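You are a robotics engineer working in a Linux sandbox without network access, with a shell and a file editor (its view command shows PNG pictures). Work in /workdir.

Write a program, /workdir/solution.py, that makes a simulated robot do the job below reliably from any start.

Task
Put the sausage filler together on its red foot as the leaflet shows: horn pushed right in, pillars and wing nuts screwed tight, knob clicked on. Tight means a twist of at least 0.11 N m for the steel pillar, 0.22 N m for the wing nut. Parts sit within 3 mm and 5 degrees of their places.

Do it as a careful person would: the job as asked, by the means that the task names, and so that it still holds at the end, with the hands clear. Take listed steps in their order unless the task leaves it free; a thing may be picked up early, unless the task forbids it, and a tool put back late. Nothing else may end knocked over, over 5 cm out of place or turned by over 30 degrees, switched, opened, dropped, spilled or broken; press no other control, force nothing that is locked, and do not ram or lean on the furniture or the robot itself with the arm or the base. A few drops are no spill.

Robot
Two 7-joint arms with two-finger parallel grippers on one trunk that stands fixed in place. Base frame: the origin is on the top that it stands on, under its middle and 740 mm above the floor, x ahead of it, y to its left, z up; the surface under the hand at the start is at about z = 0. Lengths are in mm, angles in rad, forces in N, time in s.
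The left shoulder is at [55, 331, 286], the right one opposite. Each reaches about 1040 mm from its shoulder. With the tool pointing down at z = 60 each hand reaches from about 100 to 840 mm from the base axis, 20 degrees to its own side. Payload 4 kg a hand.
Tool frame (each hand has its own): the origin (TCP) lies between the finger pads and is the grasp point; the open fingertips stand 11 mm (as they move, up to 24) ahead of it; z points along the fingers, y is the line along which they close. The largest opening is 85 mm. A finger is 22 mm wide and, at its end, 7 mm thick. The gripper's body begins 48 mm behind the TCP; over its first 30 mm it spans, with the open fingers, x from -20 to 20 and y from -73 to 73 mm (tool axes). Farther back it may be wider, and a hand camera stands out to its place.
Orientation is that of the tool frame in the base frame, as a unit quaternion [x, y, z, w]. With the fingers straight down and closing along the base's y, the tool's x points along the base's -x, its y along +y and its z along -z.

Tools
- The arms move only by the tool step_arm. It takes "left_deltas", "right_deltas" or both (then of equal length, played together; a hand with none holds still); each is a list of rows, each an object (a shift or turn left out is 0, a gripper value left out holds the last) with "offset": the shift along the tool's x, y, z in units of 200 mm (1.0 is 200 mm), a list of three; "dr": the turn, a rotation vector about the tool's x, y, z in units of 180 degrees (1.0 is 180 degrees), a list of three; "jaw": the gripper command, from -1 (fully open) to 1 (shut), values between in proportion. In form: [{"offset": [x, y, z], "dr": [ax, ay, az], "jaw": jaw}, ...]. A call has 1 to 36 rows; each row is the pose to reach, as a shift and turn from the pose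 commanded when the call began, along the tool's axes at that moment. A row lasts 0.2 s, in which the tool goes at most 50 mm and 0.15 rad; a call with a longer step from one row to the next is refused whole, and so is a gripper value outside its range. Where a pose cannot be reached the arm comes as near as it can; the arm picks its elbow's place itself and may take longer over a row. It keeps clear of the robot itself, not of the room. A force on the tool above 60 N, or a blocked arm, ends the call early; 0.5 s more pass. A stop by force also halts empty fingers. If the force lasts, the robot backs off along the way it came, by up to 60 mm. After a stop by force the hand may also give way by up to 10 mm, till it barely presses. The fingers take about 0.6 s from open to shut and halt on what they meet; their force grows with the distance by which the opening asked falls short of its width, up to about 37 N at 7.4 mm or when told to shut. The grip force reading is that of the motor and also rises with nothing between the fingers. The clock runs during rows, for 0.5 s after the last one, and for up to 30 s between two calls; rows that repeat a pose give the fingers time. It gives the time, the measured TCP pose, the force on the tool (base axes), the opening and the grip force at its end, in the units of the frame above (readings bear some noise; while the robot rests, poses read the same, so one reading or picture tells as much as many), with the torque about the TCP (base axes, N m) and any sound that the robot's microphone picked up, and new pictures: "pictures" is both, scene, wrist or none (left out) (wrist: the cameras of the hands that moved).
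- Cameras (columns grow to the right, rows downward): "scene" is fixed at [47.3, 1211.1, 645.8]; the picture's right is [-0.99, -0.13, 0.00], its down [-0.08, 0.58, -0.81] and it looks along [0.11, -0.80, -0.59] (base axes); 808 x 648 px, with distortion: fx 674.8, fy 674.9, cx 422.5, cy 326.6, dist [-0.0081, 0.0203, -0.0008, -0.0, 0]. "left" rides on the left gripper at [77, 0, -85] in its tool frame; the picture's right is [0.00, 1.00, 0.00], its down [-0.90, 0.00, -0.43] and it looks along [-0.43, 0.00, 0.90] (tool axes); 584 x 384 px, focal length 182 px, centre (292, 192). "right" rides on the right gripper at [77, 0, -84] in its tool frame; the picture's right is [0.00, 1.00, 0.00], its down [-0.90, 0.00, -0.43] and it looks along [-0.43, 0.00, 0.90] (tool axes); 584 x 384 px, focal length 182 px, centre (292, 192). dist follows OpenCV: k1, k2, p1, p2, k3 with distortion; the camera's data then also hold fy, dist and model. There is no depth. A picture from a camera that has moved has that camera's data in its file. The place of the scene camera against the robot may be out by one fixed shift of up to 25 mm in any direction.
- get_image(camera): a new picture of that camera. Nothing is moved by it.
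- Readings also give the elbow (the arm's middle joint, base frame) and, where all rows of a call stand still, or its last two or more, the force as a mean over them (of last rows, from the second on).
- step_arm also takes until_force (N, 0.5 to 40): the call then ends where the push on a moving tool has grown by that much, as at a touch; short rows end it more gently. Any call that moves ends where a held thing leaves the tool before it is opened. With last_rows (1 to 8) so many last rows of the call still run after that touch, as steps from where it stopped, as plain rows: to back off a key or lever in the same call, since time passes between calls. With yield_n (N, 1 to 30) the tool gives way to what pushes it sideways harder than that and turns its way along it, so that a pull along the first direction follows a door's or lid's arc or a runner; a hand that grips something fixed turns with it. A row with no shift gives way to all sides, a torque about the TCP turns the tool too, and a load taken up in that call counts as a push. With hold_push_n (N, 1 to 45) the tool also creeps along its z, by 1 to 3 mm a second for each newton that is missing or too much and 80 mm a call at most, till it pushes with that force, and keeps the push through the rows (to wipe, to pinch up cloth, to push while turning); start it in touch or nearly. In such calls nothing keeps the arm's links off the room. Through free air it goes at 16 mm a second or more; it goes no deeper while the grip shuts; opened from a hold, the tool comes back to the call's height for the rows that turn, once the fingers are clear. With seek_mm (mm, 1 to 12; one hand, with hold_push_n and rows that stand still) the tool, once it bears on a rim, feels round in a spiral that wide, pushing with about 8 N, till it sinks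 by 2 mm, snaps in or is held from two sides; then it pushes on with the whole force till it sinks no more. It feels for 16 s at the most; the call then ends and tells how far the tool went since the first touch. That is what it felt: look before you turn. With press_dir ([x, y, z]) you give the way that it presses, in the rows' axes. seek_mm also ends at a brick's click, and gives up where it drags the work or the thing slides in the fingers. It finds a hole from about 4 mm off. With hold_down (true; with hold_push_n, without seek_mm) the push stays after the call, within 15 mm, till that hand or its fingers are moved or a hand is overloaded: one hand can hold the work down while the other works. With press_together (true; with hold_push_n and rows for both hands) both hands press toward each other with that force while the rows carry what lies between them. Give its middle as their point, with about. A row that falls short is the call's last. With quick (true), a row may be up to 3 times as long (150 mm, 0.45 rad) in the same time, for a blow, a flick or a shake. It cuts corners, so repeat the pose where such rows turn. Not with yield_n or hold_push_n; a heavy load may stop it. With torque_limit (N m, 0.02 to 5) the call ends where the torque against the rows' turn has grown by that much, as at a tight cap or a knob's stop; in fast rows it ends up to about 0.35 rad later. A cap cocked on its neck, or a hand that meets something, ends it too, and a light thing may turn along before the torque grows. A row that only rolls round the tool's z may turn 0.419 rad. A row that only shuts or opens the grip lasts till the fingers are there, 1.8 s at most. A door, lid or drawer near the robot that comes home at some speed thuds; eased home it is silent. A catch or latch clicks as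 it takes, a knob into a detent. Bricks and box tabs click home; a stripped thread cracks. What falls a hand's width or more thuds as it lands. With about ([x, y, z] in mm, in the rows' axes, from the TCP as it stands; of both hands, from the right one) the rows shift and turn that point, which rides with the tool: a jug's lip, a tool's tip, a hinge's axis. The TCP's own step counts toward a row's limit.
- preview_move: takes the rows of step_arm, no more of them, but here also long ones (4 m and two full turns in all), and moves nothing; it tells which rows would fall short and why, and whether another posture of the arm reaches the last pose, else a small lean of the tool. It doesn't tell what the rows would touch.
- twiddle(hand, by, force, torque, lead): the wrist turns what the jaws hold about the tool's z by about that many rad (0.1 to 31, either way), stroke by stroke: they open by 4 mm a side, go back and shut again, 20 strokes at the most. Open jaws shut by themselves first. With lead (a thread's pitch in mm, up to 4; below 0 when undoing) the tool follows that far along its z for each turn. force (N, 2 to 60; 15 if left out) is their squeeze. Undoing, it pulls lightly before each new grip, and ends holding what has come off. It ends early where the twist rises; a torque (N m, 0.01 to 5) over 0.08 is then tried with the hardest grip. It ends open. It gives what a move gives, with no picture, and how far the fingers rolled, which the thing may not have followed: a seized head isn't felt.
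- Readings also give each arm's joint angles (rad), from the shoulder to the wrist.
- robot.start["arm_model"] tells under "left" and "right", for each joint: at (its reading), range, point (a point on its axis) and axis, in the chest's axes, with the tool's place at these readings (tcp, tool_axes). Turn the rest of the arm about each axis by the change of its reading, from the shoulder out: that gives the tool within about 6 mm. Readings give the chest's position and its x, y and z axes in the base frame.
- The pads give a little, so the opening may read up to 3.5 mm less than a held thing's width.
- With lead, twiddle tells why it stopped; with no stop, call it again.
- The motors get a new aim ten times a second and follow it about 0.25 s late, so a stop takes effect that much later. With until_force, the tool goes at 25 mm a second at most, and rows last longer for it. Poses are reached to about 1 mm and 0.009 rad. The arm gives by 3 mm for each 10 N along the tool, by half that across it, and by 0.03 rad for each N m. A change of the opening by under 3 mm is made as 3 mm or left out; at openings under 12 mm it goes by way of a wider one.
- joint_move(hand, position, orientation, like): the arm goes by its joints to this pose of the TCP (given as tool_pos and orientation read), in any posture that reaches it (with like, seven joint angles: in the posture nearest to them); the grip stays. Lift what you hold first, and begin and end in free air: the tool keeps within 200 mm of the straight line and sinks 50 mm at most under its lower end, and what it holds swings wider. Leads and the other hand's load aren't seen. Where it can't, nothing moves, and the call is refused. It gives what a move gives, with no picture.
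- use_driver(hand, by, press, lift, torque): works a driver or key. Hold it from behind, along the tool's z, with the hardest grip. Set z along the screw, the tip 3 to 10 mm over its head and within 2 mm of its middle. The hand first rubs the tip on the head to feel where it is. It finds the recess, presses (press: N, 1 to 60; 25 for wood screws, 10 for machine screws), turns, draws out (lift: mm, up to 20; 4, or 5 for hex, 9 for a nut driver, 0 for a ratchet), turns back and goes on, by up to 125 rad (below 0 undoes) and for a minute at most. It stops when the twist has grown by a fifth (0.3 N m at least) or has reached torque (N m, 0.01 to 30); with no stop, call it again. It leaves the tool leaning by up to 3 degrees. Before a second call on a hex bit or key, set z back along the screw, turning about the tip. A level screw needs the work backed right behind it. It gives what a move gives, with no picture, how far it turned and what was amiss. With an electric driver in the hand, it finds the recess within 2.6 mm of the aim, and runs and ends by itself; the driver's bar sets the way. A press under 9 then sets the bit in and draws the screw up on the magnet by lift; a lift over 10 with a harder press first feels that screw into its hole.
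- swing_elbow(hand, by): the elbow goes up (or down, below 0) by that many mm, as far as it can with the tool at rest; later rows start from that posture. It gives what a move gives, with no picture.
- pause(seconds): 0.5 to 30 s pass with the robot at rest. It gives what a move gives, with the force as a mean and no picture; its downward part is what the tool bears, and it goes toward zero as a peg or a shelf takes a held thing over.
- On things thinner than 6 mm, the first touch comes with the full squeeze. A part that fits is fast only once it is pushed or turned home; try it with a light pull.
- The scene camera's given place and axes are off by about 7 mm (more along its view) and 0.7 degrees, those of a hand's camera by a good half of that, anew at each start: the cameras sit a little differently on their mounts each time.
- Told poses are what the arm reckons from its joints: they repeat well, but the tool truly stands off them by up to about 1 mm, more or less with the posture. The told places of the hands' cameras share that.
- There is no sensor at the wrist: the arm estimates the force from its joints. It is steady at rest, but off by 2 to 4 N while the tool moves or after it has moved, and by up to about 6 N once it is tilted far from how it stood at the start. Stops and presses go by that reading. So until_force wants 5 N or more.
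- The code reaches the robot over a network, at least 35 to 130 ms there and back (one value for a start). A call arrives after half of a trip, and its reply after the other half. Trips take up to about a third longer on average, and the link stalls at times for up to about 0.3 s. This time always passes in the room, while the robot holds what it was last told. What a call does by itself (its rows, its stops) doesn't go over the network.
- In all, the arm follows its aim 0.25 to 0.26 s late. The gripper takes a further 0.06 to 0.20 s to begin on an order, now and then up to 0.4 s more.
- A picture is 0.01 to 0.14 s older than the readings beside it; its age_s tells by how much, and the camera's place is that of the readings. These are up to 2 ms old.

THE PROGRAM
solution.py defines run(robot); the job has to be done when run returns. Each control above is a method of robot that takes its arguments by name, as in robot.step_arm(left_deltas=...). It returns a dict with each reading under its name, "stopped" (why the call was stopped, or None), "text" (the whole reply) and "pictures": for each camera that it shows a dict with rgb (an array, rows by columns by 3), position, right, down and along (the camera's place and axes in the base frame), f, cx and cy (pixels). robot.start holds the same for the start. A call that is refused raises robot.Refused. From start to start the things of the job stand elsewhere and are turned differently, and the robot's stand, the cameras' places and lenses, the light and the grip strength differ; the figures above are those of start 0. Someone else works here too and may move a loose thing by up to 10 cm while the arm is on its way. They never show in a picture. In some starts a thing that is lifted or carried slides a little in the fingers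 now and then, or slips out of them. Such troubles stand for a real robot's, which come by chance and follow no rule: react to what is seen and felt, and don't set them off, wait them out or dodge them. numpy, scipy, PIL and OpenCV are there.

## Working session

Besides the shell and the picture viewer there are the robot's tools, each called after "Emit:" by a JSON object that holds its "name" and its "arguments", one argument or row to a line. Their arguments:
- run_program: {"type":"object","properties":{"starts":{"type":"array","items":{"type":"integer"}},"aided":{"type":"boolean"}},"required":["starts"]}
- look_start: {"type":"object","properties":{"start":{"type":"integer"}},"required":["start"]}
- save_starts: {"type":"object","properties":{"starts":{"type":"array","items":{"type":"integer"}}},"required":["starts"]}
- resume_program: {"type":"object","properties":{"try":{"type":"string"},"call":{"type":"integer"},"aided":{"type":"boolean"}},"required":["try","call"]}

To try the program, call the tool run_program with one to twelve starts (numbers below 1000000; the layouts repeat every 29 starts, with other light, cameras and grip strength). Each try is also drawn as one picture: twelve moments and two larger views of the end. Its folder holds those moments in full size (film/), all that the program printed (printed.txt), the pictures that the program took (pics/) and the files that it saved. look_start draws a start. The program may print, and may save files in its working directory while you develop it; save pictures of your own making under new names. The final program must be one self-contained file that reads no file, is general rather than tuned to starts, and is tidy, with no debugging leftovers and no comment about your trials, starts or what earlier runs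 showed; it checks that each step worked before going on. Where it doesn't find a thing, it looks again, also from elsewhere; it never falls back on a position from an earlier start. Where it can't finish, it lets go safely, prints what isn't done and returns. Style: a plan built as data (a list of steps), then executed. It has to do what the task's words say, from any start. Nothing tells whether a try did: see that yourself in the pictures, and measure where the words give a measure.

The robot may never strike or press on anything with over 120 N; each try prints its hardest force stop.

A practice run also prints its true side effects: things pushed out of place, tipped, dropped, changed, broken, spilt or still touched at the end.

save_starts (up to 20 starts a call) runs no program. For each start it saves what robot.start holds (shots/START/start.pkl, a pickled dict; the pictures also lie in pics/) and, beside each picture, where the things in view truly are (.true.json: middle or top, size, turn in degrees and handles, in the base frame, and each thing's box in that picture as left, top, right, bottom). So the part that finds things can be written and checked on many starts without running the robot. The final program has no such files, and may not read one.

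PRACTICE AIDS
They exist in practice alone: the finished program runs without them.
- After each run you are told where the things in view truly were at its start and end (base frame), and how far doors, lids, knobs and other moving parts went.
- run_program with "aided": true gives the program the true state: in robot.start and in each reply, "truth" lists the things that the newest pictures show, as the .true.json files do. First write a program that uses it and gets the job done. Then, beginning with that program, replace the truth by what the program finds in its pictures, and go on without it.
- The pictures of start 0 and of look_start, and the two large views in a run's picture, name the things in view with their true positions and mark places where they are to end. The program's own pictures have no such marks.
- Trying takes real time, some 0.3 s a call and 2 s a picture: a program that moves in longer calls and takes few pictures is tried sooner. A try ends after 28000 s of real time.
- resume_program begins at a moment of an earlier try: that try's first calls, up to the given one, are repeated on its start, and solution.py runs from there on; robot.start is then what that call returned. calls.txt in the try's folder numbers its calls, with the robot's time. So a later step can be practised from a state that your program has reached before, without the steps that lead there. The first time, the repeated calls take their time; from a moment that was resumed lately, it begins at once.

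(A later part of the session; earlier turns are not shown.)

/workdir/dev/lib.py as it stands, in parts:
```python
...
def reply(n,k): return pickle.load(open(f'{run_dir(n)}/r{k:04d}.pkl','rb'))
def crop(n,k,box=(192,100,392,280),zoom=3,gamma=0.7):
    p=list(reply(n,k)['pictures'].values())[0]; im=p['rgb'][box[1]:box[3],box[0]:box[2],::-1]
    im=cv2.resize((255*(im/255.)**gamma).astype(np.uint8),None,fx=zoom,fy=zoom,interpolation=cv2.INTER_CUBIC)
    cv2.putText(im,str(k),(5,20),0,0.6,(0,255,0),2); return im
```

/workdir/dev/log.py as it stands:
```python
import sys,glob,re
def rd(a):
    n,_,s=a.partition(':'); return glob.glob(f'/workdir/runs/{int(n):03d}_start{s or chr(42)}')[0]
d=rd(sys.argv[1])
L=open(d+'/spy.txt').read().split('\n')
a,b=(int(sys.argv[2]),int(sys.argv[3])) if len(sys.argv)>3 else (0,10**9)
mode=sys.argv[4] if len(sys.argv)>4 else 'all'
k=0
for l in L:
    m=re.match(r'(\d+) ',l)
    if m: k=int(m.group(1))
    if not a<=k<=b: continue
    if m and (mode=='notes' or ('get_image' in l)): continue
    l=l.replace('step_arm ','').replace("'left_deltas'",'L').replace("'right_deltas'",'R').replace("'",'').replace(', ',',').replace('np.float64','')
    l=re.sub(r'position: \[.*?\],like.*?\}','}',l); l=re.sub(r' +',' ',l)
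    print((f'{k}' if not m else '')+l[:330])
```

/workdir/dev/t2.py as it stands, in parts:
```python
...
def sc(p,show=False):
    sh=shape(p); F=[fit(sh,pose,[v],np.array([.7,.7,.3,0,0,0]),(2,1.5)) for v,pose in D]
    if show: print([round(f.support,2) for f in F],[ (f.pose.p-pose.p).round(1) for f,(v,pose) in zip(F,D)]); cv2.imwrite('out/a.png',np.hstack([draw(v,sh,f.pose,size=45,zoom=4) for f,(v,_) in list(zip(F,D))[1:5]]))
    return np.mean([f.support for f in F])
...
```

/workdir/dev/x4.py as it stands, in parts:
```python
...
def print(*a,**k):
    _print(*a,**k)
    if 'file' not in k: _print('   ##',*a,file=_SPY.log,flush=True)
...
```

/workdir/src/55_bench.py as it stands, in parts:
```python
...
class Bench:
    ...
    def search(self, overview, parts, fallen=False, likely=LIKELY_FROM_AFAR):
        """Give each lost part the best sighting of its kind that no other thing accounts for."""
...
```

View /workdir/runs/041_start79/film.png

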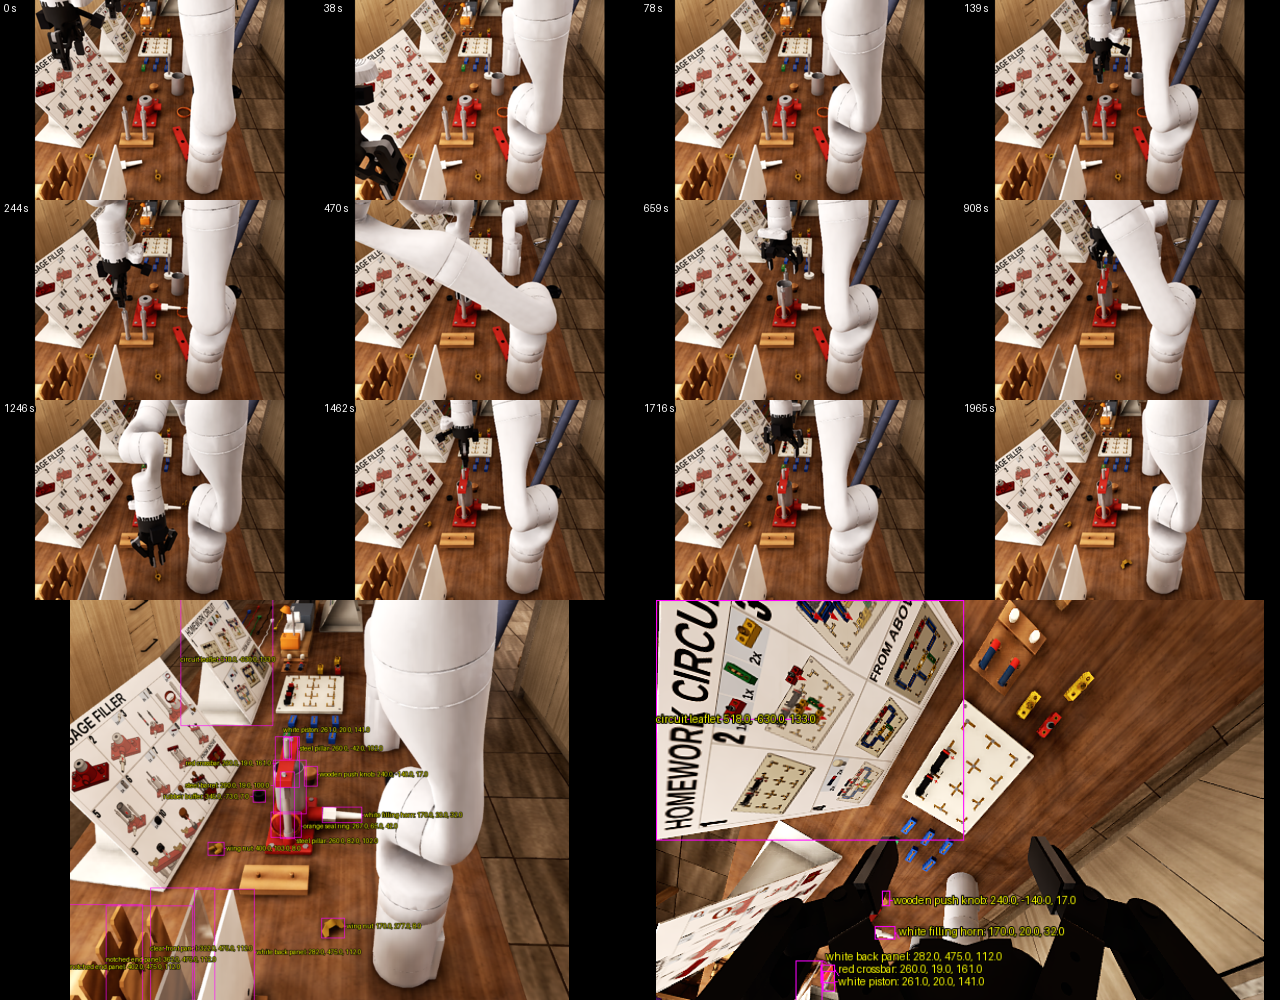

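```bash
cd /workdir/dev && python3 - <<'E'
from rv import *
ims=[crop('41:79',k,(192,110,392,290),3) for k in (167,171,179,222)]
cv2.imwrite('out/a.png',np.vstack([np.hstack(ims[:2]),np.hstack(ims[2:])]))
for k in (171,179,222):
    print([t for t in reply('41:79',k)['truth'] if 'ring' in t['name']])
E
cd ..; python3 dev/log.py 41:79 165 183 | cut -c1-220 | grep -v "# fit"; python3 dev/log.py 41:79 0 2000 notes | cut -c1-200 | awk '/STEP 7/,0' | head -60
```

```text
[{'name': 'orange seal ring', 'centre': [104.0, 16.0, 4.0], 'size': [60.0, 60.0, 8.0], 'yaw': 2.0, 'tilt': 0, 'foot_top_z': [0.0, 8.0]}]
[{'name': 'orange seal ring', 'centre': [268.0, 34.0, 93.0], 'size': [60.0, 60.0, 8.0], 'yaw': -91.0, 'tilt': 25, 'foot_top_z': [76.0, 110.0]}]
[{'name': 'orange seal ring', 'centre': [267.0, 65.0, 42.0], 'size': [60.0, 60.0, 8.0], 'yaw': 1.0, 'tilt': 90, 'foot_top_z': [2.0, 81.0]}]
165 510.6 {L: 1} p=[260.8,82.1,209.9] F=[-0.6,-0.1,-1.1] T=[0.09,-0.1,-0.07] w=85.1 g=0.0 q=-0.04,0.35,-1.18,2.02,0.39,1.01,1.32 
166 519.2 joint_move {hand: left,} p=[103.5,-11.8,209.4] F=[-0.3,-0.5,-0.2] T=[0.0,-0.16,-0.23] w=85.1 g=0.0 q=1.41,0.21,-0.04,1.97,0.01,0.97,-1.45 
168 520.6 {L: 1} p=[104.6,-12.3,209.6] F=[0.0,0.7,-0.4] T=[-0.12,0.01,-0.08] w=16.7 g=0.0 q=1.41,0.21,-0.04,1.97,0.00,0.97,-1.44 
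169 526.6 {L: 27,until_force: 9} p=[103.7,-12.5,76.1] F=[0.2,0.9,-0.4] T=[-0.11,-0.13,-0.08] w=16.7 g=0.1 q=1.41,0.47,-0.03,2.16,0.02,0.51,-1.46 
169 # feel False short [-0.51 -0.15 -0.28] 
170 527.3 {L: 1} p=[104.2,-12.7,73.1] F=[0.3,0.4,1.6] T=[-0.03,-0.12,-0.04] w=16.7 g=0.1 q=1.42,0.48,-0.02,2.16,0.03,0.50,-1.47 
172 529.9 {L: 9,until_force: 9} p=[104.5,-12.0,31.0] F=[0.5,-0.5,0.2] T=[-0.04,-0.02,0.01] w=16.4 g=0.1 q=1.43,0.59,-0.01,2.19,0.03,0.36,-1.48 
172 # feel False short [ 0.73 0.74 -0.38] 
173 530.6 {L: 1} p=[102.9,-13.9,27.4] F=[1.1,0.1,-0.7] T=[0.03,0.09,0.02] w=16.4 g=0.0 q=1.42,0.60,-0.02,2.19,0.03,0.35,-1.47 
174 531.6 {L: 1} p=[103.0,-12.9,27.4] F=[1.0,-0.5,-0.3] T=[0.04,-0.01,-0.16] w=5.2 g=33.4 q=1.42,0.60,-0.02,2.19,0.03,0.35,-1.47 
174 # > insert 
174 # > bring 
175 533.1 {L: 4} p=[102.7,-13.0,205.9] F=[-0.5,-0.5,-0.6] T=[-0.06,-0.19,-0.01] w=3.2 g=30.8 q=1.40,0.21,-0.04,1.97,0.01,0.96,-1.45 
176 541.0 joint_move {hand: left,} p=[236.4,34.8,205.6] F=[-0.5,-0.2,0.0] T=[-0.19,-0.33,0.02] w=3.2 g=30.4 q=1.02,0.21,-0.01,1.98,0.00,0.95,1.06 
177 544.8 {L: 16,until_force: 9} p=[236.7,35.8,126.1] F=[-0.6,-0.3,0.5] T=[0.05,0.06,-0.04] w=3.2 g=30.5 q=1.02,0.36,-0.02,2.11,0.02,0.68,1.04 
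177 # feel False short [ 0.1 0.78 -0.3 ] [260.87 21.04 98.81]
178 545.5 {L: 1} p=[237.0,34.8,122.7] F=[-0.3,0.4,0.4] T=[-0.18,-0.11,0.03] w=3.2 g=30.8 q=1.02,0.36,-0.02,2.11,0.02,0.67,1.04 
178 # > see_cargo 
180 546.9 {L: 3} p=[243.2,46.1,129.2] F=[0.1,-1.4,-0.3] T=[0.0,-0.22,-0.22] w=3.2 g=30.3 q=0.26,0.39,-0.50,2.23,-0.36,0.53,1.68 
181 547.6 {L: 1} p=[242.7,45.9,125.5] F=[-1.5,-1.7,2.3] T=[0.23,-0.24,-0.13] w=3.2 g=30.4 q=0.27,0.39,-0.50,2.24,-0.36,0.51,1.67 
182 548.4 {L: 1} p=[243.0,46.4,121.5] F=[-2.1,-1.2,3.3] T=[0.23,-0.42,-0.01] w=3.2 g=30.4 q=0.25,0.40,-0.52,2.25,-0.37,0.48,1.70 
183 549.5 {L: 15,until_force: 6} p=[243.0,46.3,120.9] F=[-1.4,-0.3,0.4] T=[0.02,-0.11,-0.01] w=3.2 g=30.6 q=0.25,0.41,-0.52,2.25,-0.37,0.47,1.70 stopped in row 3 (left hand): the force on the tool changed by as much as w
183 # feel True short [-0.11 0.25 28.74] [260.74 20.27 80.99]
314 # =========== STEP 7 nut at spy call 314
314 # > take nut left tilt 0 fits True [418.42 259.08 0. ]->[260.73 -41.72 168. ]
318 # fit nut n=1 sup=0.36 moved [-4.33 -4.88 0. ] err [-4.91 -3.8 -0.75] yaw -175.3/5.0 tilt 0.0/0 z0 [0.0,21.0]
320 # feel False short [-0.19 -1.2 -0.73] 
322 # fit nut n=1 sup=0.31 moved [0.51 0.29 0. ] err [-4.4 -3.51 -0.75] yaw -174.1/5.0 tilt 0.0/0 z0 [0.0,21.0]
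323 # feel False short [-0. 0.61 -0.83] 
325 # > insert 
325 # > bring 
328 # feel False short [-0.57 -0.13 1. ] [260.31 -42.11 199. ]
329 # > see_cargo 
330 # fit nut n=1 sup=0.44 moved [-1.4 1.45 0.03] err [-5.31 4.81 -0.66] yaw 135.0/-45.0 tilt 0.4/0 z0 [193.0,214.0]
330 # fit nut n=1 sup=0.44 moved [-1.13 1.16 0.82] err [-5.04 4.52 0.13] yaw 135.0/-45.0 tilt 0.6/0 z0 [193.0,214.0]
330 # fit nut n=1 sup=0.51 moved [ 1.73 -1.58 2.4 ] err [-2.17 1.78 -3.29] yaw 134.8/-45.0 tilt 10.7/0 z0 [193.0,214.0]
330 # fit nut n=1 sup=0.49 moved [ 1.01 -0.98 4.89] err [-2.9 2.39 -5.8 ] yaw 134.7/-45.0 tilt 2.0/0 z0 [193.0,214.0]
334 # feel True short [ 0.14 -0.69 9.85] [260.83 -42.44 174.85]
334 # > catch_thread 
336 # feel False short [ 0.1 1.9 -3.5] [260.98 -41.47 177.85]
336 # < catch_thread False
340 # feel True short [ 0.42 -0.21 9.75] [261.03 -41.94 174.75]
340 # > catch_thread 
342 # feel False short [ 0.2 2.1 -3.6] [261.02 -41.68 177.85]
342 # < catch_thread False
346 # feel True short [-0.25 -0.07 9.65] [260.47 -41.76 174.65]
346 # > catch_thread 
348 # feel False short [ 1.3 2. -4.1] [261.32 -41. 177.47]
348 # < catch_thread False
352 # feel True short [-0.06 -0.09 9.55] [260.56 -40.61 174.55]
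352 # > catch_thread 
354 # feel False short [ 0.3 2.4 -5.3] [260.85 -40.66 176.37]
354 # < catch_thread True
354 # > let_go 
575 # > look_round 
575 # > circle 
585 # fit buffer n=4 sup=0.75 moved [-0.02 -0.19 0. ] err [ 0.48 -0.08 0. ] yaw -0.0/86.0 tilt 0.0/0 z0 [0.0,14.0]
585 # fit knob n=4 sup=0.68 moved [0.2 0. 0. ] err [ 1.03 0.63 -0.5 ] yaw -0.0/114.0 tilt 0.0/0 z0 [0.0,33.0]
585 # sightings nut [(0.42,101,-31,10),(0.31,98,-30,7),(0.22,99,-31,9),(0.1,273,78,7)]
585 # search nut (array([101.,-31., 10.]),err [-0.13 -0.26 -0.75] yaw 59.4/-121.0 tilt 0.0/0 z0 [0.0,21.0])
585 ## nut: the nut has fallen off
585 # > recover 
586 # > look_round 
586 # > circle 
594 # fit buffer n=4 sup=0.76 moved [0.21 0.1 0. ] err [0.69 0.03 0. ] yaw -0.0/86.0 tilt 0.0/0 z0 [0.0,14.0]
594 # fit knob n=4 sup=0.70 moved [0.17 0.14 0. ] err [ 1.2 0.77 -0.5 ] yaw -0.0/114.0 tilt 0.0/0 z0 [0.0,33.0]
594 # > take nut right tilt 15 fits False [192.22 329.26 0. ]->[380. 90.28 0. ]
598 # fit nut n=1 sup=0.62 moved [0.01 0.31 0. ] err [ 0.22 0.57 -0.75] yaw 112.4/112.0 tilt 0.0/0 z0 [0.0,21.0]
601 # feel False short [ 0.12 -0.73 -0.46] 
603 # fit nut n=1 sup=0.61 moved [-0.1 0.21 0. ] err [ 0.13 0.78 -0.75] yaw 111.4/112.0 tilt 0.0/0 z0 [0.0,21.0]
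604 # feel False short [ 0.5 0.3 -0.16] 
606 # > set_down 
606 # > bring 
609 # feel False short [ 0.91 -0.08 -0.2 ] [381.1 90.17 17.79]
610 # > see_cargo 
611 # fit nut n=1 sup=0.48 moved [-0.23 0.06 0.07] err [ 0.02 0.26 -0.33] yaw 119.4/120.0 tilt 0.8/0 z0 [14.0,35.0]
611 # fit nut n=1 sup=0.48 moved [-0.12 -0.11 0.18] err [ 0.13 0.1 -0.22] yaw 119.4/120.0 tilt 1.1/0 z0 [14.0,35.0]
611 # fit nut n=1 sup=0.26 moved [-1. 1.51 0.64] err [-0.76 1.72 -4.76] yaw 119.6/120.0 tilt 10.4/0 z0 [14.0,35.0]
611 # fit nut n=1 sup=0.21 moved [-0.76 0.74 -0.76] err [ -0.52 0.94 -11.17] yaw 119.2/120.0 tilt 2.6/0 z0 [14.0,35.0]
613 # feel True short [ 0.43 -0.49 2.03] [380.75 89.94 0.03]
613 # > let_go 
614 # > take nut left tilt 0 fits True [380. 90.28 0. ]->[260.73 -41.72 168. ]
619 # fit nut n=1 sup=0.67 moved [0.96 0.15 0. ] err [-0.04 0.43 -0.75] yaw 120.3/121.0 tilt 0.0/0 z0 [0.0,21.0]
```

View /workdir/dev/out/a.png

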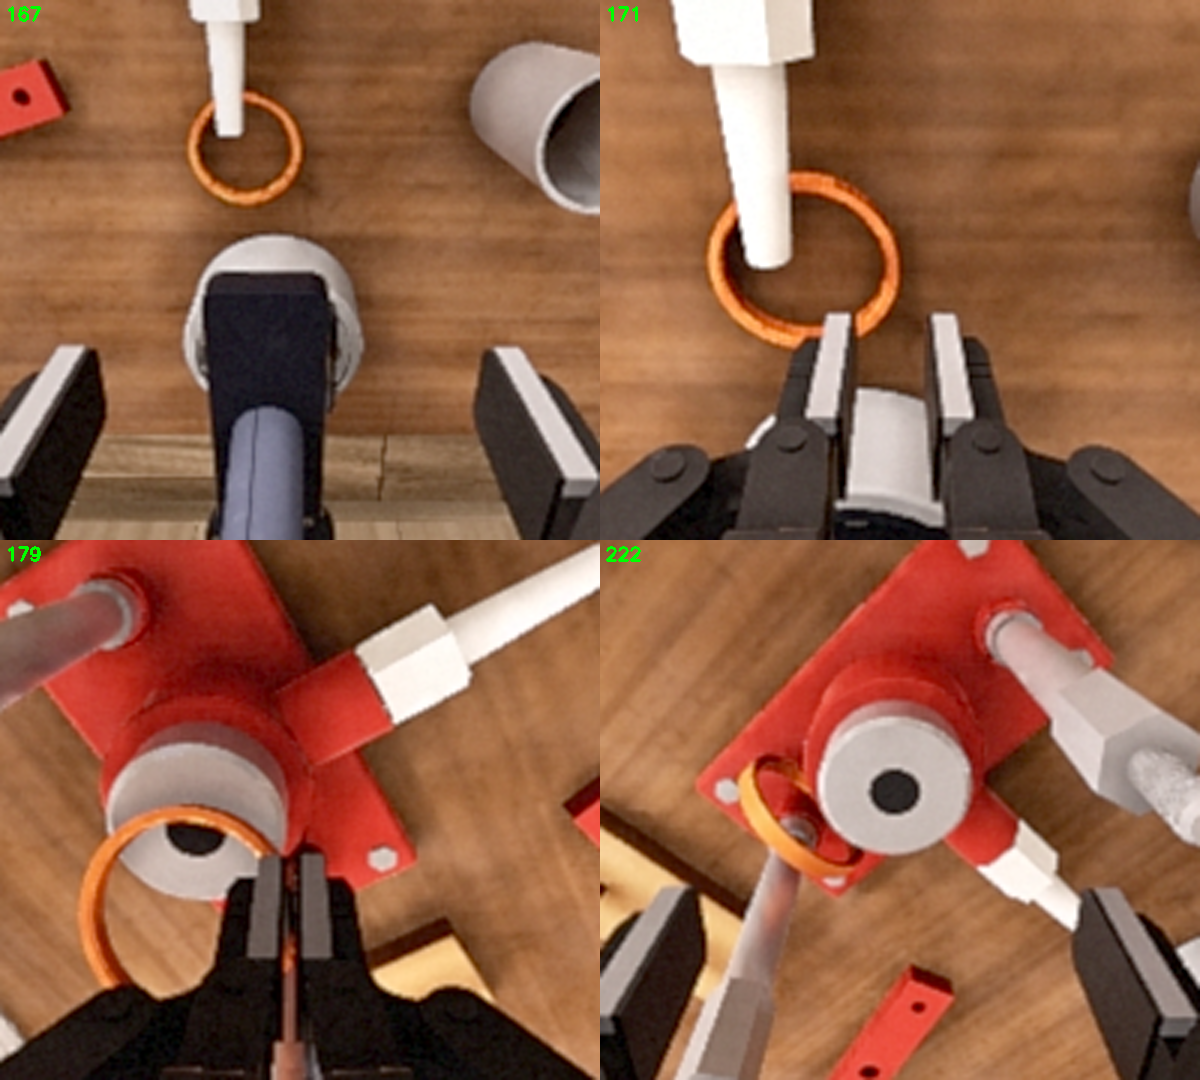

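```bash
cd /workdir; python3 dev/log.py 41:79 619 2000 notes | cut -c1-190 | grep -v "fit buffer\|fit knob\|> circle\|feel False" | head -100; python3 dev/log.py 41:58 0 2000 notes | cut -c1-190 | grep -A3 "see_cargo\|catch_thread $" | grep -v "^--" | awk '/see_cargo/{getline; print} /> catch_thread/{getline; print}'
```

```text
619 # fit nut n=1 sup=0.67 moved [0.96 0.15 0. ] err [-0.04 0.43 -0.75] yaw 120.3/121.0 tilt 0.0/0 z0 [0.0,21.0]
623 # fit nut n=1 sup=0.58 moved [0.07 0.21 0. ] err [ 0.02 0.64 -0.75] yaw 122.1/121.0 tilt 0.0/0 z0 [0.0,21.0]
626 # > insert 
626 # > bring 
627 ## nut: the part slipped out of the fingers
627 # > recover 
627 # > let_go 
628 # > look_round 
638 # fit block n=4 sup=0.67 moved [-1.42 0.37 0. ] err [ 1.1 -0.07 -5. ] yaw 2.3/2.0 tilt 0.0/0 z0 [0.0,25.0]
638 # sightings nut [(0.42,401,103,9),(0.38,400,104,7),(0.17,398,100,10),(0.12,272,60,9)]
638 # search nut (array([401.,103., 9.]),err [0.58 0.04 1.1 ] yaw 134.5/135.0 tilt 90.0/90 z0 [-7.0,23.0])
638 # > take nut left tilt 15 fits False [100.87 -31.26 0. ]->[ 220. -239.72 0. ]
641 # fit nut n=1 sup=0.72 moved [0.43 0.33 0. ] err [ 0.3 0.07 -0.75] yaw -120.2/-121.0 tilt 0.0/0 z0 [0.0,21.0]
645 # fit nut n=1 sup=0.59 moved [-0.25 -0.83 0. ] err [ 0.05 -0.75 -0.75] yaw -120.0/-121.0 tilt 0.0/0 z0 [0.0,21.0]
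648 # > set_down 
648 # > bring 
652 # > see_cargo 
653 # fit nut n=1 sup=0.55 moved [ 0.24 -0.13 0.01] err [-0.06 0.14 -0.47] yaw -1.0/-1.0 tilt 0.2/0 z0 [14.0,35.0]
653 # fit nut n=1 sup=0.56 moved [ 0.23 0.11 -0.67] err [-0.06 0.39 -1.15] yaw -1.0/-1.0 tilt 0.2/0 z0 [14.0,35.0]
653 # fit nut n=1 sup=0.55 moved [0.22 0.41 3.46] err [-0.07 0.69 -2.02] yaw -0.9/-1.0 tilt 0.2/0 z0 [14.0,35.0]
653 # fit nut n=1 sup=0.28 moved [ 0.2 -0.08 -0.63] err [ -0.09 0.2 -11.1 ] yaw -0.3/-1.0 tilt 7.5/0 z0 [14.0,35.0]
655 # > let_go 
656 # > take nut left tilt 0 fits True [ 220. -239.72 0. ]->[260.73 -41.72 168. ]
660 # fit nut n=1 sup=0.42 moved [-4.66 -4.16 0. ] err [-4.66 -3.88 -0.75] yaw 0.4/0.0 tilt 0.0/0 z0 [0.0,21.0]
664 # fit nut n=1 sup=0.35 moved [-0.89 2.72 0. ] err [-5.55 -1.16 -0.75] yaw -6.9/0.0 tilt 0.0/0 z0 [0.0,21.0]
667 # > insert 
667 # > bring 
671 # > see_cargo 
672 # fit nut n=1 sup=0.42 moved [-0.47 0.03 0.02] err [-5.21 0.26 0.29] yaw 0.1/0.0 tilt 0.6/4 z0 [192.0,215.0]
672 # fit nut n=1 sup=0.42 moved [0.13 0.03 1.21] err [-4.61 0.26 1.49] yaw 0.1/0.0 tilt 1.2/4 z0 [192.0,215.0]
672 # fit nut n=1 sup=0.41 moved [1.57 0.12 0.47] err [-3.17 0.35 -4.26] yaw 0.1/0.0 tilt 11.1/4 z0 [192.0,215.0]
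672 # fit nut n=1 sup=0.48 moved [2.75 0.15 5.41] err [-1.99 0.37 -4.31] yaw -0.1/0.0 tilt 1.9/4 z0 [192.0,215.0]
676 # feel True short [ 0.33 0.16 10.52] [261.15 -41.78 175.52]
676 # > catch_thread 
678 # < catch_thread True
678 # > let_go 
899 # > look_round 
909 # sightings nut [(0.38,400,103,9),(0.29,81,-72,7),(0.25,82,-72,9),(0.25,400,105,7)]
909 # search nut (array([ 81.,-72., 7.]),err [-0.17 0.82 -3.66] yaw -93.3/84.0 tilt 124.9/180 z0 [0.0,21.0])
909 ## nut: the nut has fallen off
909 # > recover 
910 # > look_round 
918 # > take nut left tilt 105 fits False [ 72.43 -71.69 13.21]->[388.88 295.4 9.1 ]
920 # fit nut n=1 sup=0.47 moved [ 5.05 -0.21 0. ] err [ 4.87 0.61 -3.66] yaw -91.7/84.0 tilt 124.9/180 z0 [0.0,21.0]
924 # fit nut n=1 sup=0.33 moved [ 1.02 -1.15 -0. ] err [ 5.9 -0.54 -3.66] yaw -97.9/84.0 tilt 124.9/180 z0 [0.0,21.0]
927 # > set_down 
927 # > bring 
932 # > see_cargo 
933 # fit nut n=1 sup=0.31 moved [ 0.41 0.46 -0.14] err [-5.42 -2.33 1.07] yaw 109.2/-59.0 tilt 90.2/145 z0 [8.0,36.0]
933 # fit nut n=1 sup=0.32 moved [ 1.02 0.75 -0.14] err [-4.81 -2.04 1.07] yaw 118.2/-59.0 tilt 95.3/145 z0 [8.0,36.0]
933 # fit nut n=1 sup=0.32 moved [0.11 0.31 4.14] err [-5.72 -2.48 0.35] yaw 118.9/-59.0 tilt 93.8/145 z0 [8.0,36.0]
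933 # fit nut n=1 sup=0.19 moved [1.97 1.09 3.91] err [-3.85 -1.7 -4.89] yaw -58.4/-59.0 tilt 85.5/145 z0 [8.0,36.0]
935 # feel True short [0.4 0.28 3.84] [389.22 295.71 10.92]
935 # > let_go 
936 # > take nut right tilt 45 fits False [388.88 295.4 9.1 ]->[370. 20.28 0. ]
941 # fit nut n=1 sup=0.24 moved [ 0.32 -4.13 0. ] err [-14.68 -8.86 1.1 ] yaw -76.9/-59.0 tilt 90.0/90 z0 [-7.0,23.0]
946 # fit nut n=1 sup=0.17 moved [2.17 1.9 0. ] err [-12.51 -6.95 1.1 ] yaw -68.3/-59.0 tilt 90.0/90 z0 [-7.0,23.0]
946 ## nut: the nut is not where it was
946 # > recover 
947 # > look_round 
958 # fit block n=4 sup=0.76 moved [0.06 0.96 0. ] err [ 1.16 0.89 -5. ] yaw 2.5/2.0 tilt 0.0/0 z0 [0.0,25.0]
958 # sightings nut [(0.42,395,295,9),(0.36,395,295,7),(0.32,400,105,9),(0.29,399,105,7)]
958 # search nut (array([395.,295., 9.]),err [ 0.34 -0.28 1.1 ] yaw -61.2/-59.0 tilt 90.0/90 z0 [-7.0,23.0])
958 # > take nut right tilt 30 fits False [404.32 299.66 9.1 ]->[370. 10.28 0. ]
961 ## nut: joint_move was refused: it found no way there; nothing moved
961 # > recover 
962 # > look_round 
970 # > take nut right tilt 45 fits False [404.32 299.66 9.1 ]->[ 310. -129.72 0. ]
973 # fit nut n=1 sup=0.60 moved [-0.44 -0.42 0. ] err [-0.1 -0.71 1.1 ] yaw -60.9/-59.0 tilt 90.0/90 z0 [-7.0,23.0]
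978 # fit nut n=1 sup=0.48 moved [0.41 1.27 0. ] err [0.31 0.56 1.1 ] yaw -60.8/-59.0 tilt 90.0/90 z0 [-7.0,23.0]
981 ## nut: the grip on the nut reads 9.5 mm
981 ## Stopped,as the nut could not be fitted. Not done: nut,nut,buffer,knob.
984 ## Perhaps not done: the barrel does not show in its place.
984
91 # fit horn n=1 sup=0.63 moved [ 0.08 0.18 -0.5 ] err [-1.06 -0.09 -0.85] yaw 0.2/-90.0 tilt 0.6/90 z0 [36.0,61.0]
114 # fit pillar n=1 sup=0.54 moved [-0.39 1.05 -0.02] err [ 0.09 0.85 -0.62] yaw -74.7/-165.0 tilt 1.1/0 z0 [57.0,202.0]
132 # feel False short [-0.1 0. -7. ] [310.52 406.98 33.15]
155 # fit pillar n=1 sup=0.62 moved [ 0.01 -0.28 0.07] err [ 0.41 -0.09 -0.68] yaw -73.9/-165.0 tilt 0.1/0 z0 [57.0,202.0]
161 # feel False short [ 0. -0.1 -7. ] [309.96 532.33 33.37]
185 # fit ring n=1 sup=0.26 moved [ 0.14 -0.08 -0.32] err [-2.07 8.95 -0.2 ] yaw -75.1/129.0 tilt 4.4/1 z0 [13.0,23.0]
204 # fit ring n=1 sup=0.38 moved [ 1.23 -0.93 -0.62] err [-0.04 -0.98 -0.84] yaw -59.6/54.0 tilt 0.6/1 z0 [95.0,104.0]
234 # fit barrel n=1 sup=0.52 moved [-0.03 0.21 -0.52] err [-0.02 0.27 -0.84] yaw -90.4/-5.0 tilt 0.2/0 z0 [94.0,185.0]
257 # fit piston n=1 sup=0.50 moved [ 0.2 -0.03 0.2 ] err [ 0.1 0.19 -0.08] yaw -75.8/173.0 tilt 0.2/0 z0 [174.0,306.0]
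280 # fit crossbar n=1 sup=0.63 moved [ 0.32 -0.05 -0.53] err [ 0.76 -0.12 -0.72] yaw 90.1/90.0 tilt 0.7/0 z0 [226.0,240.0]
302 # fit nut n=1 sup=0.55 moved [-0.35 0.69 -0.03] err [ 0.44 -0.61 0.18] yaw -73.8/105.0 tilt 0.7/0 z0 [194.0,215.0]
308 # feel False short [-0.4 -0.1 -7. ] [310.32 407.83 173.57]
412 # fit nut n=1 sup=0.48 moved [-0.07 0.05 -0.02] err [0.49 0.3 0.1 ] yaw -74.8/105.0 tilt 1.1/0 z0 [194.0,215.0]
418 # feel False short [-0.1 -0.1 -6.9] [310.25 532.32 173.37]
521 # fit buffer n=1 sup=0.29 moved [-0.06 -0.09 -0.13] err [-0.33 0.99 -0.37] yaw -75.1/40.0 tilt 0.6/0 z0 [226.0,240.0]
544 # fit knob n=1 sup=0.51 moved [-0.06 0.05 -0.1 ] err [ 0.41 0.03 -0.38] yaw -74.8/-108.0 tilt 1.0/0 z0 [226.0,259.0]
```

```bash
cd /workdir; python3 dev/log.py 41:58 172 200 | cut -c1-200; python3 dev/log.py 41:79 624 628 | cut -c1-260;  python3 dev/log.py 41:79 958 961 | cut -c1-260; grep "^961 " runs/041_start79/spy.txt; python3 dev/log.py 41:79 970 982 | cut -c1-200
```

```text
172 # fit ring n=1 sup=0.73 moved [0.08 0.04 0. ] err [-0.27 -0.03 0. ] yaw -75.0/111.0 tilt 0.0/0 z0 [0.0,8.0]
172 # fit barrel n=1 sup=0.62 moved [-0.55 -1.55 0. ] err [ 0.08 -1.97 0. ] yaw -0.0/-95.0 tilt 0.0/0 z0 [0.0,90.0]
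173 497.7 {L: 1} p=[145.1,216.2,222.2] F=[-1.9,1.9,-0.3] T=[-0.27,-0.37,-0.07] w=16.7 g=0.1 q=1.11,0.14,-0.02,2.17,0.10,1.35,0.13 
174 504.3 {L: 30,until_force: 9} p=[145.0,216.0,76.8] F=[-1.4,1.8,0.4] T=[-0.34,-0.16,0.11] w=16.7 g=0.2 q=1.13,0.53,0.00,2.35,0.13,0.78,0.07 
174 # feel False short [-0.59 0.22 -0.38] 
175 505.0 {L: 1} p=[146.1,216.0,73.8] F=[-0.7,1.9,0.7] T=[-0.37,-0.18,0.11] w=16.7 g=0.1 q=1.12,0.54,0.01,2.36,0.13,0.76,0.07 
176 # fit ring n=1 sup=0.64 moved [0.13 0.28 0. ] err [-0.14 0.25 0. ] yaw -75.0/111.0 tilt 0.0/0 z0 [0.0,8.0]
177 507.5 {L: 9,until_force: 9} p=[146.0,215.6,32.5] F=[-2.0,1.2,-1.2] T=[0.03,-0.22,-0.06] w=16.7 g=0.1 q=1.13,0.68,0.02,2.37,0.15,0.62,0.04 
177 # feel False short [ 0.29 -0.46 0.32] 
178 508.2 {L: 1} p=[144.7,216.6,27.4] F=[-0.8,1.2,-1.4] T=[-0.01,-0.09,-0.13] w=16.7 g=0.1 q=1.13,0.69,0.02,2.38,0.15,0.59,0.04 
179 509.2 {L: 1} p=[145.0,216.4,27.4] F=[-0.7,1.1,-1.5] T=[0.01,-0.09,-0.06] w=3.7 g=27.4 q=1.13,0.69,0.02,2.38,0.15,0.59,0.04 
179 # > set_down 
179 # > bring 
180 511.0 {L: 6} p=[144.5,216.6,254.8] F=[-1.1,2.8,-0.6] T=[-0.45,-0.14,-0.15] w=3.7 g=27.2 q=1.07,0.08,-0.05,2.11,0.09,1.47,0.15 
181 517.1 joint_move {hand: left,} p=[310.9,744.5,254.1] F=[-0.6,1.0,1.6] T=[-0.13,-0.21,-0.12] w=3.7 g=27.5 q=-0.17,0.36,0.76,1.84,0.27,0.75,2.00 
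182 524.9 {L: 36,until_force: 9} p=[310.6,744.0,74.0] F=[0.0,1.1,-1.1] T=[-0.11,-0.02,0.1] w=3.7 g=27.7 q=-0.29,0.72,0.66,2.05,0.19,0.23,1.89 
183 526.6 {L: 6,until_force: 9} p=[311.0,743.4,45.7] F=[-1.0,1.6,-0.5] T=[-0.16,-0.1,0.04] w=3.7 g=27.8 q=-0.31,0.79,0.63,2.06,0.18,0.15,1.86 
183 # feel False short [ 0.28 -0.73 0.3 ] [280.36 748.94 18.18]
184 527.4 {L: 1} p=[310.7,744.2,41.3] F=[-1.2,1.7,-0.1] T=[-0.3,-0.1,-0.06] w=3.7 g=27.8 q=-0.30,0.80,0.63,2.06,0.18,0.14,1.86 
184 # > see_cargo 
185 # fit ring n=1 sup=0.26 moved [ 0.14 -0.08 -0.32] err [-2.07 8.95 -0.2 ] yaw -75.1/129.0 tilt 4.4/1 z0 [13.0,23.0]
185 # fit ring n=1 sup=0.29 moved [-0.52 2.02 -1.48] err [-2.73 11.05 -1.36] yaw -75.2/129.0 tilt 4.8/1 z0 [13.0,23.0]
185 # fit ring n=1 sup=0.47 moved [ 1.23 -4.36 0.96] err [-0.97 4.67 -3.92] yaw -75.0/129.0 tilt 1.2/1 z0 [13.0,23.0]
185 # fit ring n=1 sup=0.52 moved [ 0.84 -4.25 2.78] err [-1.37 4.78 -7.1 ] yaw -74.1/129.0 tilt 7.6/1 z0 [13.0,23.0]
186 528.4 {L: 1} p=[311.1,744.5,41.2] F=[0.4,0.6,-0.7] T=[-0.12,-0.09,0.09] w=3.7 g=28.0 q=-0.12,0.92,0.80,2.11,0.15,0.05,1.78 
187 530.1 {L: 6,until_force: 5} p=[310.9,744.0,30.4] F=[-0.4,1.1,-0.4] T=[-0.19,-0.01,0.12] w=3.7 g=27.6 q=-0.13,0.94,0.79,2.12,0.15,0.02,1.77 
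187 # feel False short [-0.32 -0.03 -0.24] [279.79 749.8 -2.35]
187 # > let_go 
188 531.1 {L: 1} p=[311.9,743.5,30.1] F=[-0.8,1.0,-0.7] T=[-0.1,-0.1,0.15] w=16.7 g=0.0 q=-0.12,0.95,0.79,2.11,0.15,0.02,1.77 
188 # > take ring left tilt 0 fits True [280. 749.83 0. ]->[310.52 469.83 55. ]
189 533.7 {L: 5} p=[310.3,743.6,221.1] F=[-0.7,2.5,0.1] T=[-0.3,-0.08,0.13] w=16.7 g=0.1 q=0.06,0.50,1.02,1.98,0.26,0.52,1.96 
190 535.1 {L: 1} p=[310.4,743.5,221.0] F=[-1.3,2.5,0.1] T=[-0.3,-0.23,0.15] w=84.7 g=0.1 q=0.06,0.50,1.02,1.98,0.26,0.52,1.96 
191 547.9 joint_move {hand: left,} p=[272.6,777.0,221.0] F=[-1.0,0.7,-1.1] T=[-0.29,-0.17,0.05] w=84.7 g=0.0 q=-1.09,0.51,0.06,1.46,-0.03,1.17,-2.24 
192 # fit ring n=1 sup=0.82 moved [ 2.42 -5.48 0. ] err [-0.58 0.35 0. ] yaw 15.0/128.0 tilt 0.0/0 z0 [0.0,8.0]
193 549.2 {L: 1} p=[275.1,771.9,221.2] F=[-1.1,1.2,-1.8] T=[-0.32,-0.02,-0.1] w=17.3 g=0.0 q=-1.08,0.50,0.07,1.48,-0.04,1.17,-2.25 
194 555.6 {L: 29,until_force: 9} p=[275.2,771.5,75.7] F=[-1.7,1.4,-0.3] T=[-0.28,-0.22,0.12] w=17.3 g=0.0 q=-1.08,0.70,0.06,1.67,-0.06,0.78,-2.23 
194 # feel False short [ 0.08 -0.08 -0.68] 
195 556.4 {L: 1} p=[275.3,771.6,72.5] F=[-1.1,1.9,0.2] T=[-0.24,-0.15,0.04] w=17.3 g=0.1 q=-1.07,0.70,0.07,1.67,-0.05,0.78,-2.24 
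196 # fit ring n=1 sup=0.70 moved [ 0.36 -0.08 0. ] err [-0.22 0.26 0. ] yaw 15.0/128.0 tilt 0.0/0 z0 [0.0,8.0]
197 558.8 {L: 9,until_force: 9} p=[275.5,771.2,31.6] F=[-1.2,1.4,-0.9] T=[-0.29,-0.17,-0.09] w=17.3 g=0.1 q=-1.10,0.78,0.04,1.69,-0.05,0.68,-2.23 
197 # feel False short [ 0.02 -0.3 0.22] 
198 559.6 {L: 1} p=[275.8,771.2,27.7] F=[-0.6,1.2,0.0] T=[-0.21,0.06,0.01] w=17.3 g=0.1 q=-1.09,0.78,0.04,1.70,-0.06,0.65,-2.24 
199 560.5 {L: 1} p=[275.8,771.4,27.5] F=[-0.6,1.2,0.0] T=[-0.21,0.06,0.01] w=5.1 g=29.3 q=-1.09,0.78,0.04,1.70,-0.06,0.65,-2.24 
199 # > insert 
199 # > bring 
200 562.9 {L: 5} p=[276.8,772.2,225.3] F=[-0.9,1.8,-0.3] T=[-0.51,-0.09,-0.01] w=5.1 g=29.5 q=-1.08,0.50,0.06,1.47,-0.03,1.18,-2.26 
624 1297.5 {L: 9,until_force: 9} p=[380.9,90.8,39.0] F=[-0.5,-0.9,1.6] T=[0.15,-0.24,-0.04] w=16.0 g=0.1 q=0.63,0.64,-0.01,2.00,0.01,0.51,0.37 
624 # feel False short [-0.12 0.16 0.17] 
625 1298.3 {L: 1} p=[381.4,90.3,35.3] F=[0.3,-0.7,0.1] T=[0.27,0.06,0.08] w=16.0 g=0.1 q=0.64,0.64,0.00,2.01,0.01,0.49,0.36 
626 1299.4 {L: 1} p=[381.4,90.2,35.7] F=[0.1,-0.5,2.6] T=[0.19,0.15,-0.01] w=4.0 g=32.6 q=0.64,0.64,0.00,2.01,0.01,0.49,0.36 
626 # > insert 
626 # > bring 
627 1301.0 {L: 5} p=[381.0,90.3,183.6] F=[0.4,-0.1,0.3] T=[0.07,-0.14,-0.03] w=0.0 g=27.1 q=0.63,0.36,-0.02,1.85,0.02,0.93,0.36 stopped in row 4 (left hand): the held thing left the tool; the commanded pose is now the measured one
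627 ## nut: the part slipped out of the fingers
627 # > recover 
627 # > let_go 
628 1301.9 {L: 1} p=[381.1,90.2,183.7] F=[0.0,0.2,0.0] T=[0.1,-0.24,-0.01] w=16.0 g=0.0 q=0.63,0.36,-0.02,1.85,0.02,0.93,0.36 
628 # > look_round 
628 # > circle 
958 # fit block n=4 sup=0.76 moved [0.06 0.96 0. ] err [ 1.16 0.89 -5. ] yaw 2.5/2.0 tilt 0.0/0 z0 [0.0,25.0]
958 # sightings nut [(0.42,395,295,9),(0.36,395,295,7),(0.32,400,105,9),(0.29,399,105,7)]
958 # search nut (array([395.,295., 9.]),err [ 0.34 -0.28 1.1 ] yaw -61.2/-59.0 tilt 90.0/90 z0 [-7.0,23.0])
958 # > take nut right tilt 30 fits False [404.32 299.66 9.1 ]->[370. 10.28 0. ]
959 1889.3 {L: 2} p=[359.8,281.6,261.2] F=[0.0,0.5,-0.8] T=[-0.01,-0.22,-0.13] w=84.8 g=0.0 q=0.23,0.04,0.07,1.97,-0.00,1.12,-2.29 
960 1896.7 joint_move {hand: left,} p=[309.7,679.8,359.5] F=[0.6,1.0,-0.6] T=[-0.18,-0.18,-0.15] w=84.8 g=0.0 q=-0.92,0.28,0.05,1.36,-0.02,1.50,0.02 
961 joint_move REFUSED it found no way there; nothing moved
961 ## nut: joint_move was refused: it found no way there; nothing moved
961 # > recover 
961 joint_move REFUSED it found no way there; nothing moved
970 # > take nut right tilt 45 fits False [404.32 299.66 9.1 ]->[ 310. -129.72 0. ]
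971 1927.0 {R: 3} p=[310.2,-679.4,303.4] F=[0.8,-0.4,1.1] T=[0.12,-0.06,-0.06] w=84.8 g=0.0 q=-0.98,0.30,-0.04,1.51,0.01,1.33,2.29 
972 1936.4 joint_move {hand: right,} p=[376.9,285.9,302.0] F=[0.7,-1.4,3.5] T=[-0.15,0.34,0.32] w=84.8 g=0.1 q=1.80,0.69,0.86,1.39,-0.01,0.62,-0.73 
973 # fit nut n=1 sup=0.60 moved [-0.44 -0.42 0. ] err [-0.1 -0.71 1.1 ] yaw -60.9/-59.0 tilt 90.0/90 z0 [-7.0,23.0]
974 1937.7 {R: 1} p=[378.4,283.1,302.4] F=[-1.0,-0.7,2.3] T=[-0.11,0.14,0.06] w=50.0 g=0.1 q=1.80,0.68,0.86,1.39,-0.01,0.62,-0.73 
975 1945.6 {R: 36,until_force: 9} p=[376.5,283.5,123.1] F=[-1.3,-0.6,1.1] T=[-0.17,0.02,0.02] w=50.0 g=0.1 q=1.78,0.95,0.79,1.59,-0.08,0.23,-0.84 
976 1948.2 {R: 10,until_force: 9} p=[377.1,285.0,75.3] F=[0.6,-1.0,1.4] T=[-0.03,0.16,0.32] w=50.0 g=0.1 q=1.75,1.03,0.76,1.60,-0.11,0.15,-0.86 
976 # feel False short [0.04 0.64 0.53] 
977 1948.9 {R: 1} p=[377.0,283.9,71.1] F=[-0.8,-0.4,2.7] T=[-0.15,0.22,0.02] w=50.0 g=0.0 q=1.76,1.04,0.77,1.60,-0.11,0.13,-0.86 
978 # fit nut n=1 sup=0.48 moved [0.41 1.27 0. ] err [0.31 0.56 1.1 ] yaw -60.8/-59.0 tilt 90.0/90 z0 [-7.0,23.0]
979 1951.3 {R: 9,until_force: 9} p=[376.8,285.5,29.8] F=[-0.8,0.8,1.9] T=[-0.26,0.19,0.06] w=50.0 g=0.1 q=1.76,1.13,0.76,1.59,-0.15,0.09,-0.90 
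979 # feel False short [-0.68 -0.1 0.03] 
980 1952.2 {R: 1} p=[378.0,285.9,25.7] F=[-1.4,-1.0,1.7] T=[-0.11,0.14,0.17] w=50.0 g=0.0 q=1.75,1.14,0.75,1.58,-0.15,0.08,-0.90 
981 1953.6 {R: 1} p=[378.4,285.9,26.2] F=[-0.9,-0.6,5.5] T=[-0.27,0.12,0.06] w=9.5 g=35.6 q=1.75,1.13,0.75,1.58,-0.15,0.08,-0.89 
981 ## nut: the grip on the nut reads 9.5 mm
981 ## Stopped,as the nut could not be fitted. Not done: nut,nut,buffer,knob.
982 1955.6 {R: 7} p=[378.0,286.6,301.9] F=[1.0,-1.5,0.2] T=[-0.15,0.11,0.25] w=8.8 g=36.0 q=1.80,0.70,0.87,1.37,-0.04,0.63,-0.70 
```

```bash
cd /workdir/dev && python3 - <<'E'
from rv import *
ims=[crop('41:58',k,(192,110,392,290),3) for k in (175,179,185)]+[crop('41:79',k,(192,110,392,290),3) for k in (973,978,924)]
cv2.imwrite('out/a.png',np.vstack([np.hstack(ims[:3]),np.hstack(ims[3:])]))
E
```

```text
Traceback (most recent call last):
  File "<stdin>", line 2, in <module>
  File "/workdir/dev/lib.py", line 17, in crop
    p=list(reply(n,k)['pictures'].values())[0]; im=p['rgb'][box[1]:box[3],box[0]:box[2],::-1]
           ~~~~~^^^^^
  File "/workdir/dev/lib.py", line 15, in reply
    def reply(n,k): return pickle.load(open(f'{run_dir(n)}/r{k:04d}.pkl','rb'))
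                                       ~~~~^^^^^^^^^^^^^^^^^^^^^^^^^^^^^^^^^^^
FileNotFoundError: [Errno 2] No such file or directory: '/workdir/runs/041_start58/r0175.pkl'
```

```bash
cd /workdir/dev && grep -h "joint_move" ../runs/041_start58/spy.txt ../runs/041_start79/spy.txt | python3 -c "
import sys,re,numpy as np
np.set_printoptions(precision=2,suppress=True,linewidth=200)
for l in sys.stdin:
    m=re.search(r\"'position': (\[.*?\]), 'like': (\[.*?\]).* q=(\S+)\",l)
    if not m: continue
    like=np.array(eval(m.group(2))); q=np.array(eval(m.group(3)))
    if abs(like-q).max()>0.2: print(l.split()[0],l.split()[4],np.array(eval(m.group(1))).round(),like,q)
"
python3 - <<'E'
from rv import *
ims=[crop('41:58',k,(192,110,392,290),3) for k in (172,176,185)]+[crop('41:79',k,(192,110,392,290),3) for k in (973,978,924)]
cv2.imwrite('out/a.png',np.vstack([np.hstack(ims[:3]),np.hstack(ims[3:])]))
E
```

```text
33 'left', [285. 870. 330.] [-1.06  0.38  0.    1.41 -0.26  0.97  2.53] [-0.87  0.39  0.3   1.41  0.09  0.95  2.65]
66 'right', [ 285. -870.  330.] [-1.06  0.38 -0.    1.41 -0.26  0.97  2.53] [-0.87  0.39  0.3   1.41  0.09  0.96  2.66]
78 'left', [283. 745. 200.] [-0.92  0.53  0.    1.54 -0.27  1.17  1.15] [-0.7   0.54  0.34  1.55  0.09  1.14  1.31]
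88 'left', [205. 470. 205.] [-0.55  0.06  0.    2.21 -0.15  1.11  0.47] [-0.33  0.05  0.24  2.22  0.14  1.1   0.49]
181 'left', [311. 744. 254.] [-0.74  0.3   0.    1.82 -0.62  0.86  1.67] [-0.17  0.36  0.76  1.84  0.27  0.75  2.  ]
231 'left', [311. 474. 283.] [-0.81  0.19  0.    1.81  0.27  1.44 -0.68] [-1.01  0.2  -0.23  1.81 -0.24  1.43 -0.73]
254 'left', [310. 470. 320.] [-0.64 -0.01  0.    1.84  0.12  1.37 -1.17] [-0.48 -0.02  0.15  1.84 -0.12  1.36 -1.17]
541 'left', [310. 472. 271.] [-0.65  0.03  0.    1.96  0.13  1.2  -1.13] [-0.67  0.03 -0.02  1.96 -0.13  1.2  -1.13]
33 'left', [285. 870. 330.] [-1.06  0.38  0.    1.41 -0.26  0.97  2.53] [-0.86  0.38  0.31  1.42  0.09  0.95  2.66]
66 'right', [ 285. -870.  330.] [-1.06  0.38 -0.    1.41 -0.26  0.97  2.53] [-0.86  0.39  0.31  1.42  0.09  0.95  2.66]
96 'left', [152.  20. 212.] [ 1.17  0.19  0.    1.99  0.14  1.02 -1.09] [ 0.94  0.2  -0.27  1.98 -0.08  1.01 -1.16]
224 'left', [ 132. -134.  191.] [ 1.33  0.48  0.    1.62  0.15  1.04 -1.51] [ 1.21  0.5  -0.18  1.62 -0.06  1.03 -1.6 ]
597 'right', [194. 324. 272.] [ 1.3   0.75 -0.    0.88  0.16  1.3  -2.48] [ 1.26  0.76 -0.09  0.87 -0.09  1.3  -2.51]
608 'right', [382.  86. 215.] [ 0.76  0.54 -0.    1.47  0.29  1.09 -1.68] [ 0.64  0.55 -0.18  1.46 -0.18  1.07 -1.76]
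640 'left', [105. -33. 252.] [1.3  0.33 0.   1.68 0.19 1.33 2.44] [ 1.18  0.33 -0.15  1.68 -0.14  1.32  2.4 ]
919 'left', [ 92. -73. 215.] [1.25 0.4  0.   1.73 0.35 1.17 2.12] [ 0.89  0.46 -0.51  1.71 -0.13  1.12  1.9 ]
929 'left', [382. 291. 264.] [-0.    0.25  0.    1.74  0.13  1.38 -0.48] [-0.18  0.27 -0.23  1.74 -0.08  1.37 -0.54]
940 'right', [362. 280. 301.] [ 1.35  0.56 -0.    1.41 -0.84  0.77 -1.33] [ 1.84  0.67  0.88  1.43 -0.01  0.6  -0.72]
972 'right', [377. 285. 302.] [ 1.33  0.58 -0.    1.36 -0.82  0.79 -1.31] [ 1.8   0.69  0.86  1.39 -0.01  0.62 -0.73]
```

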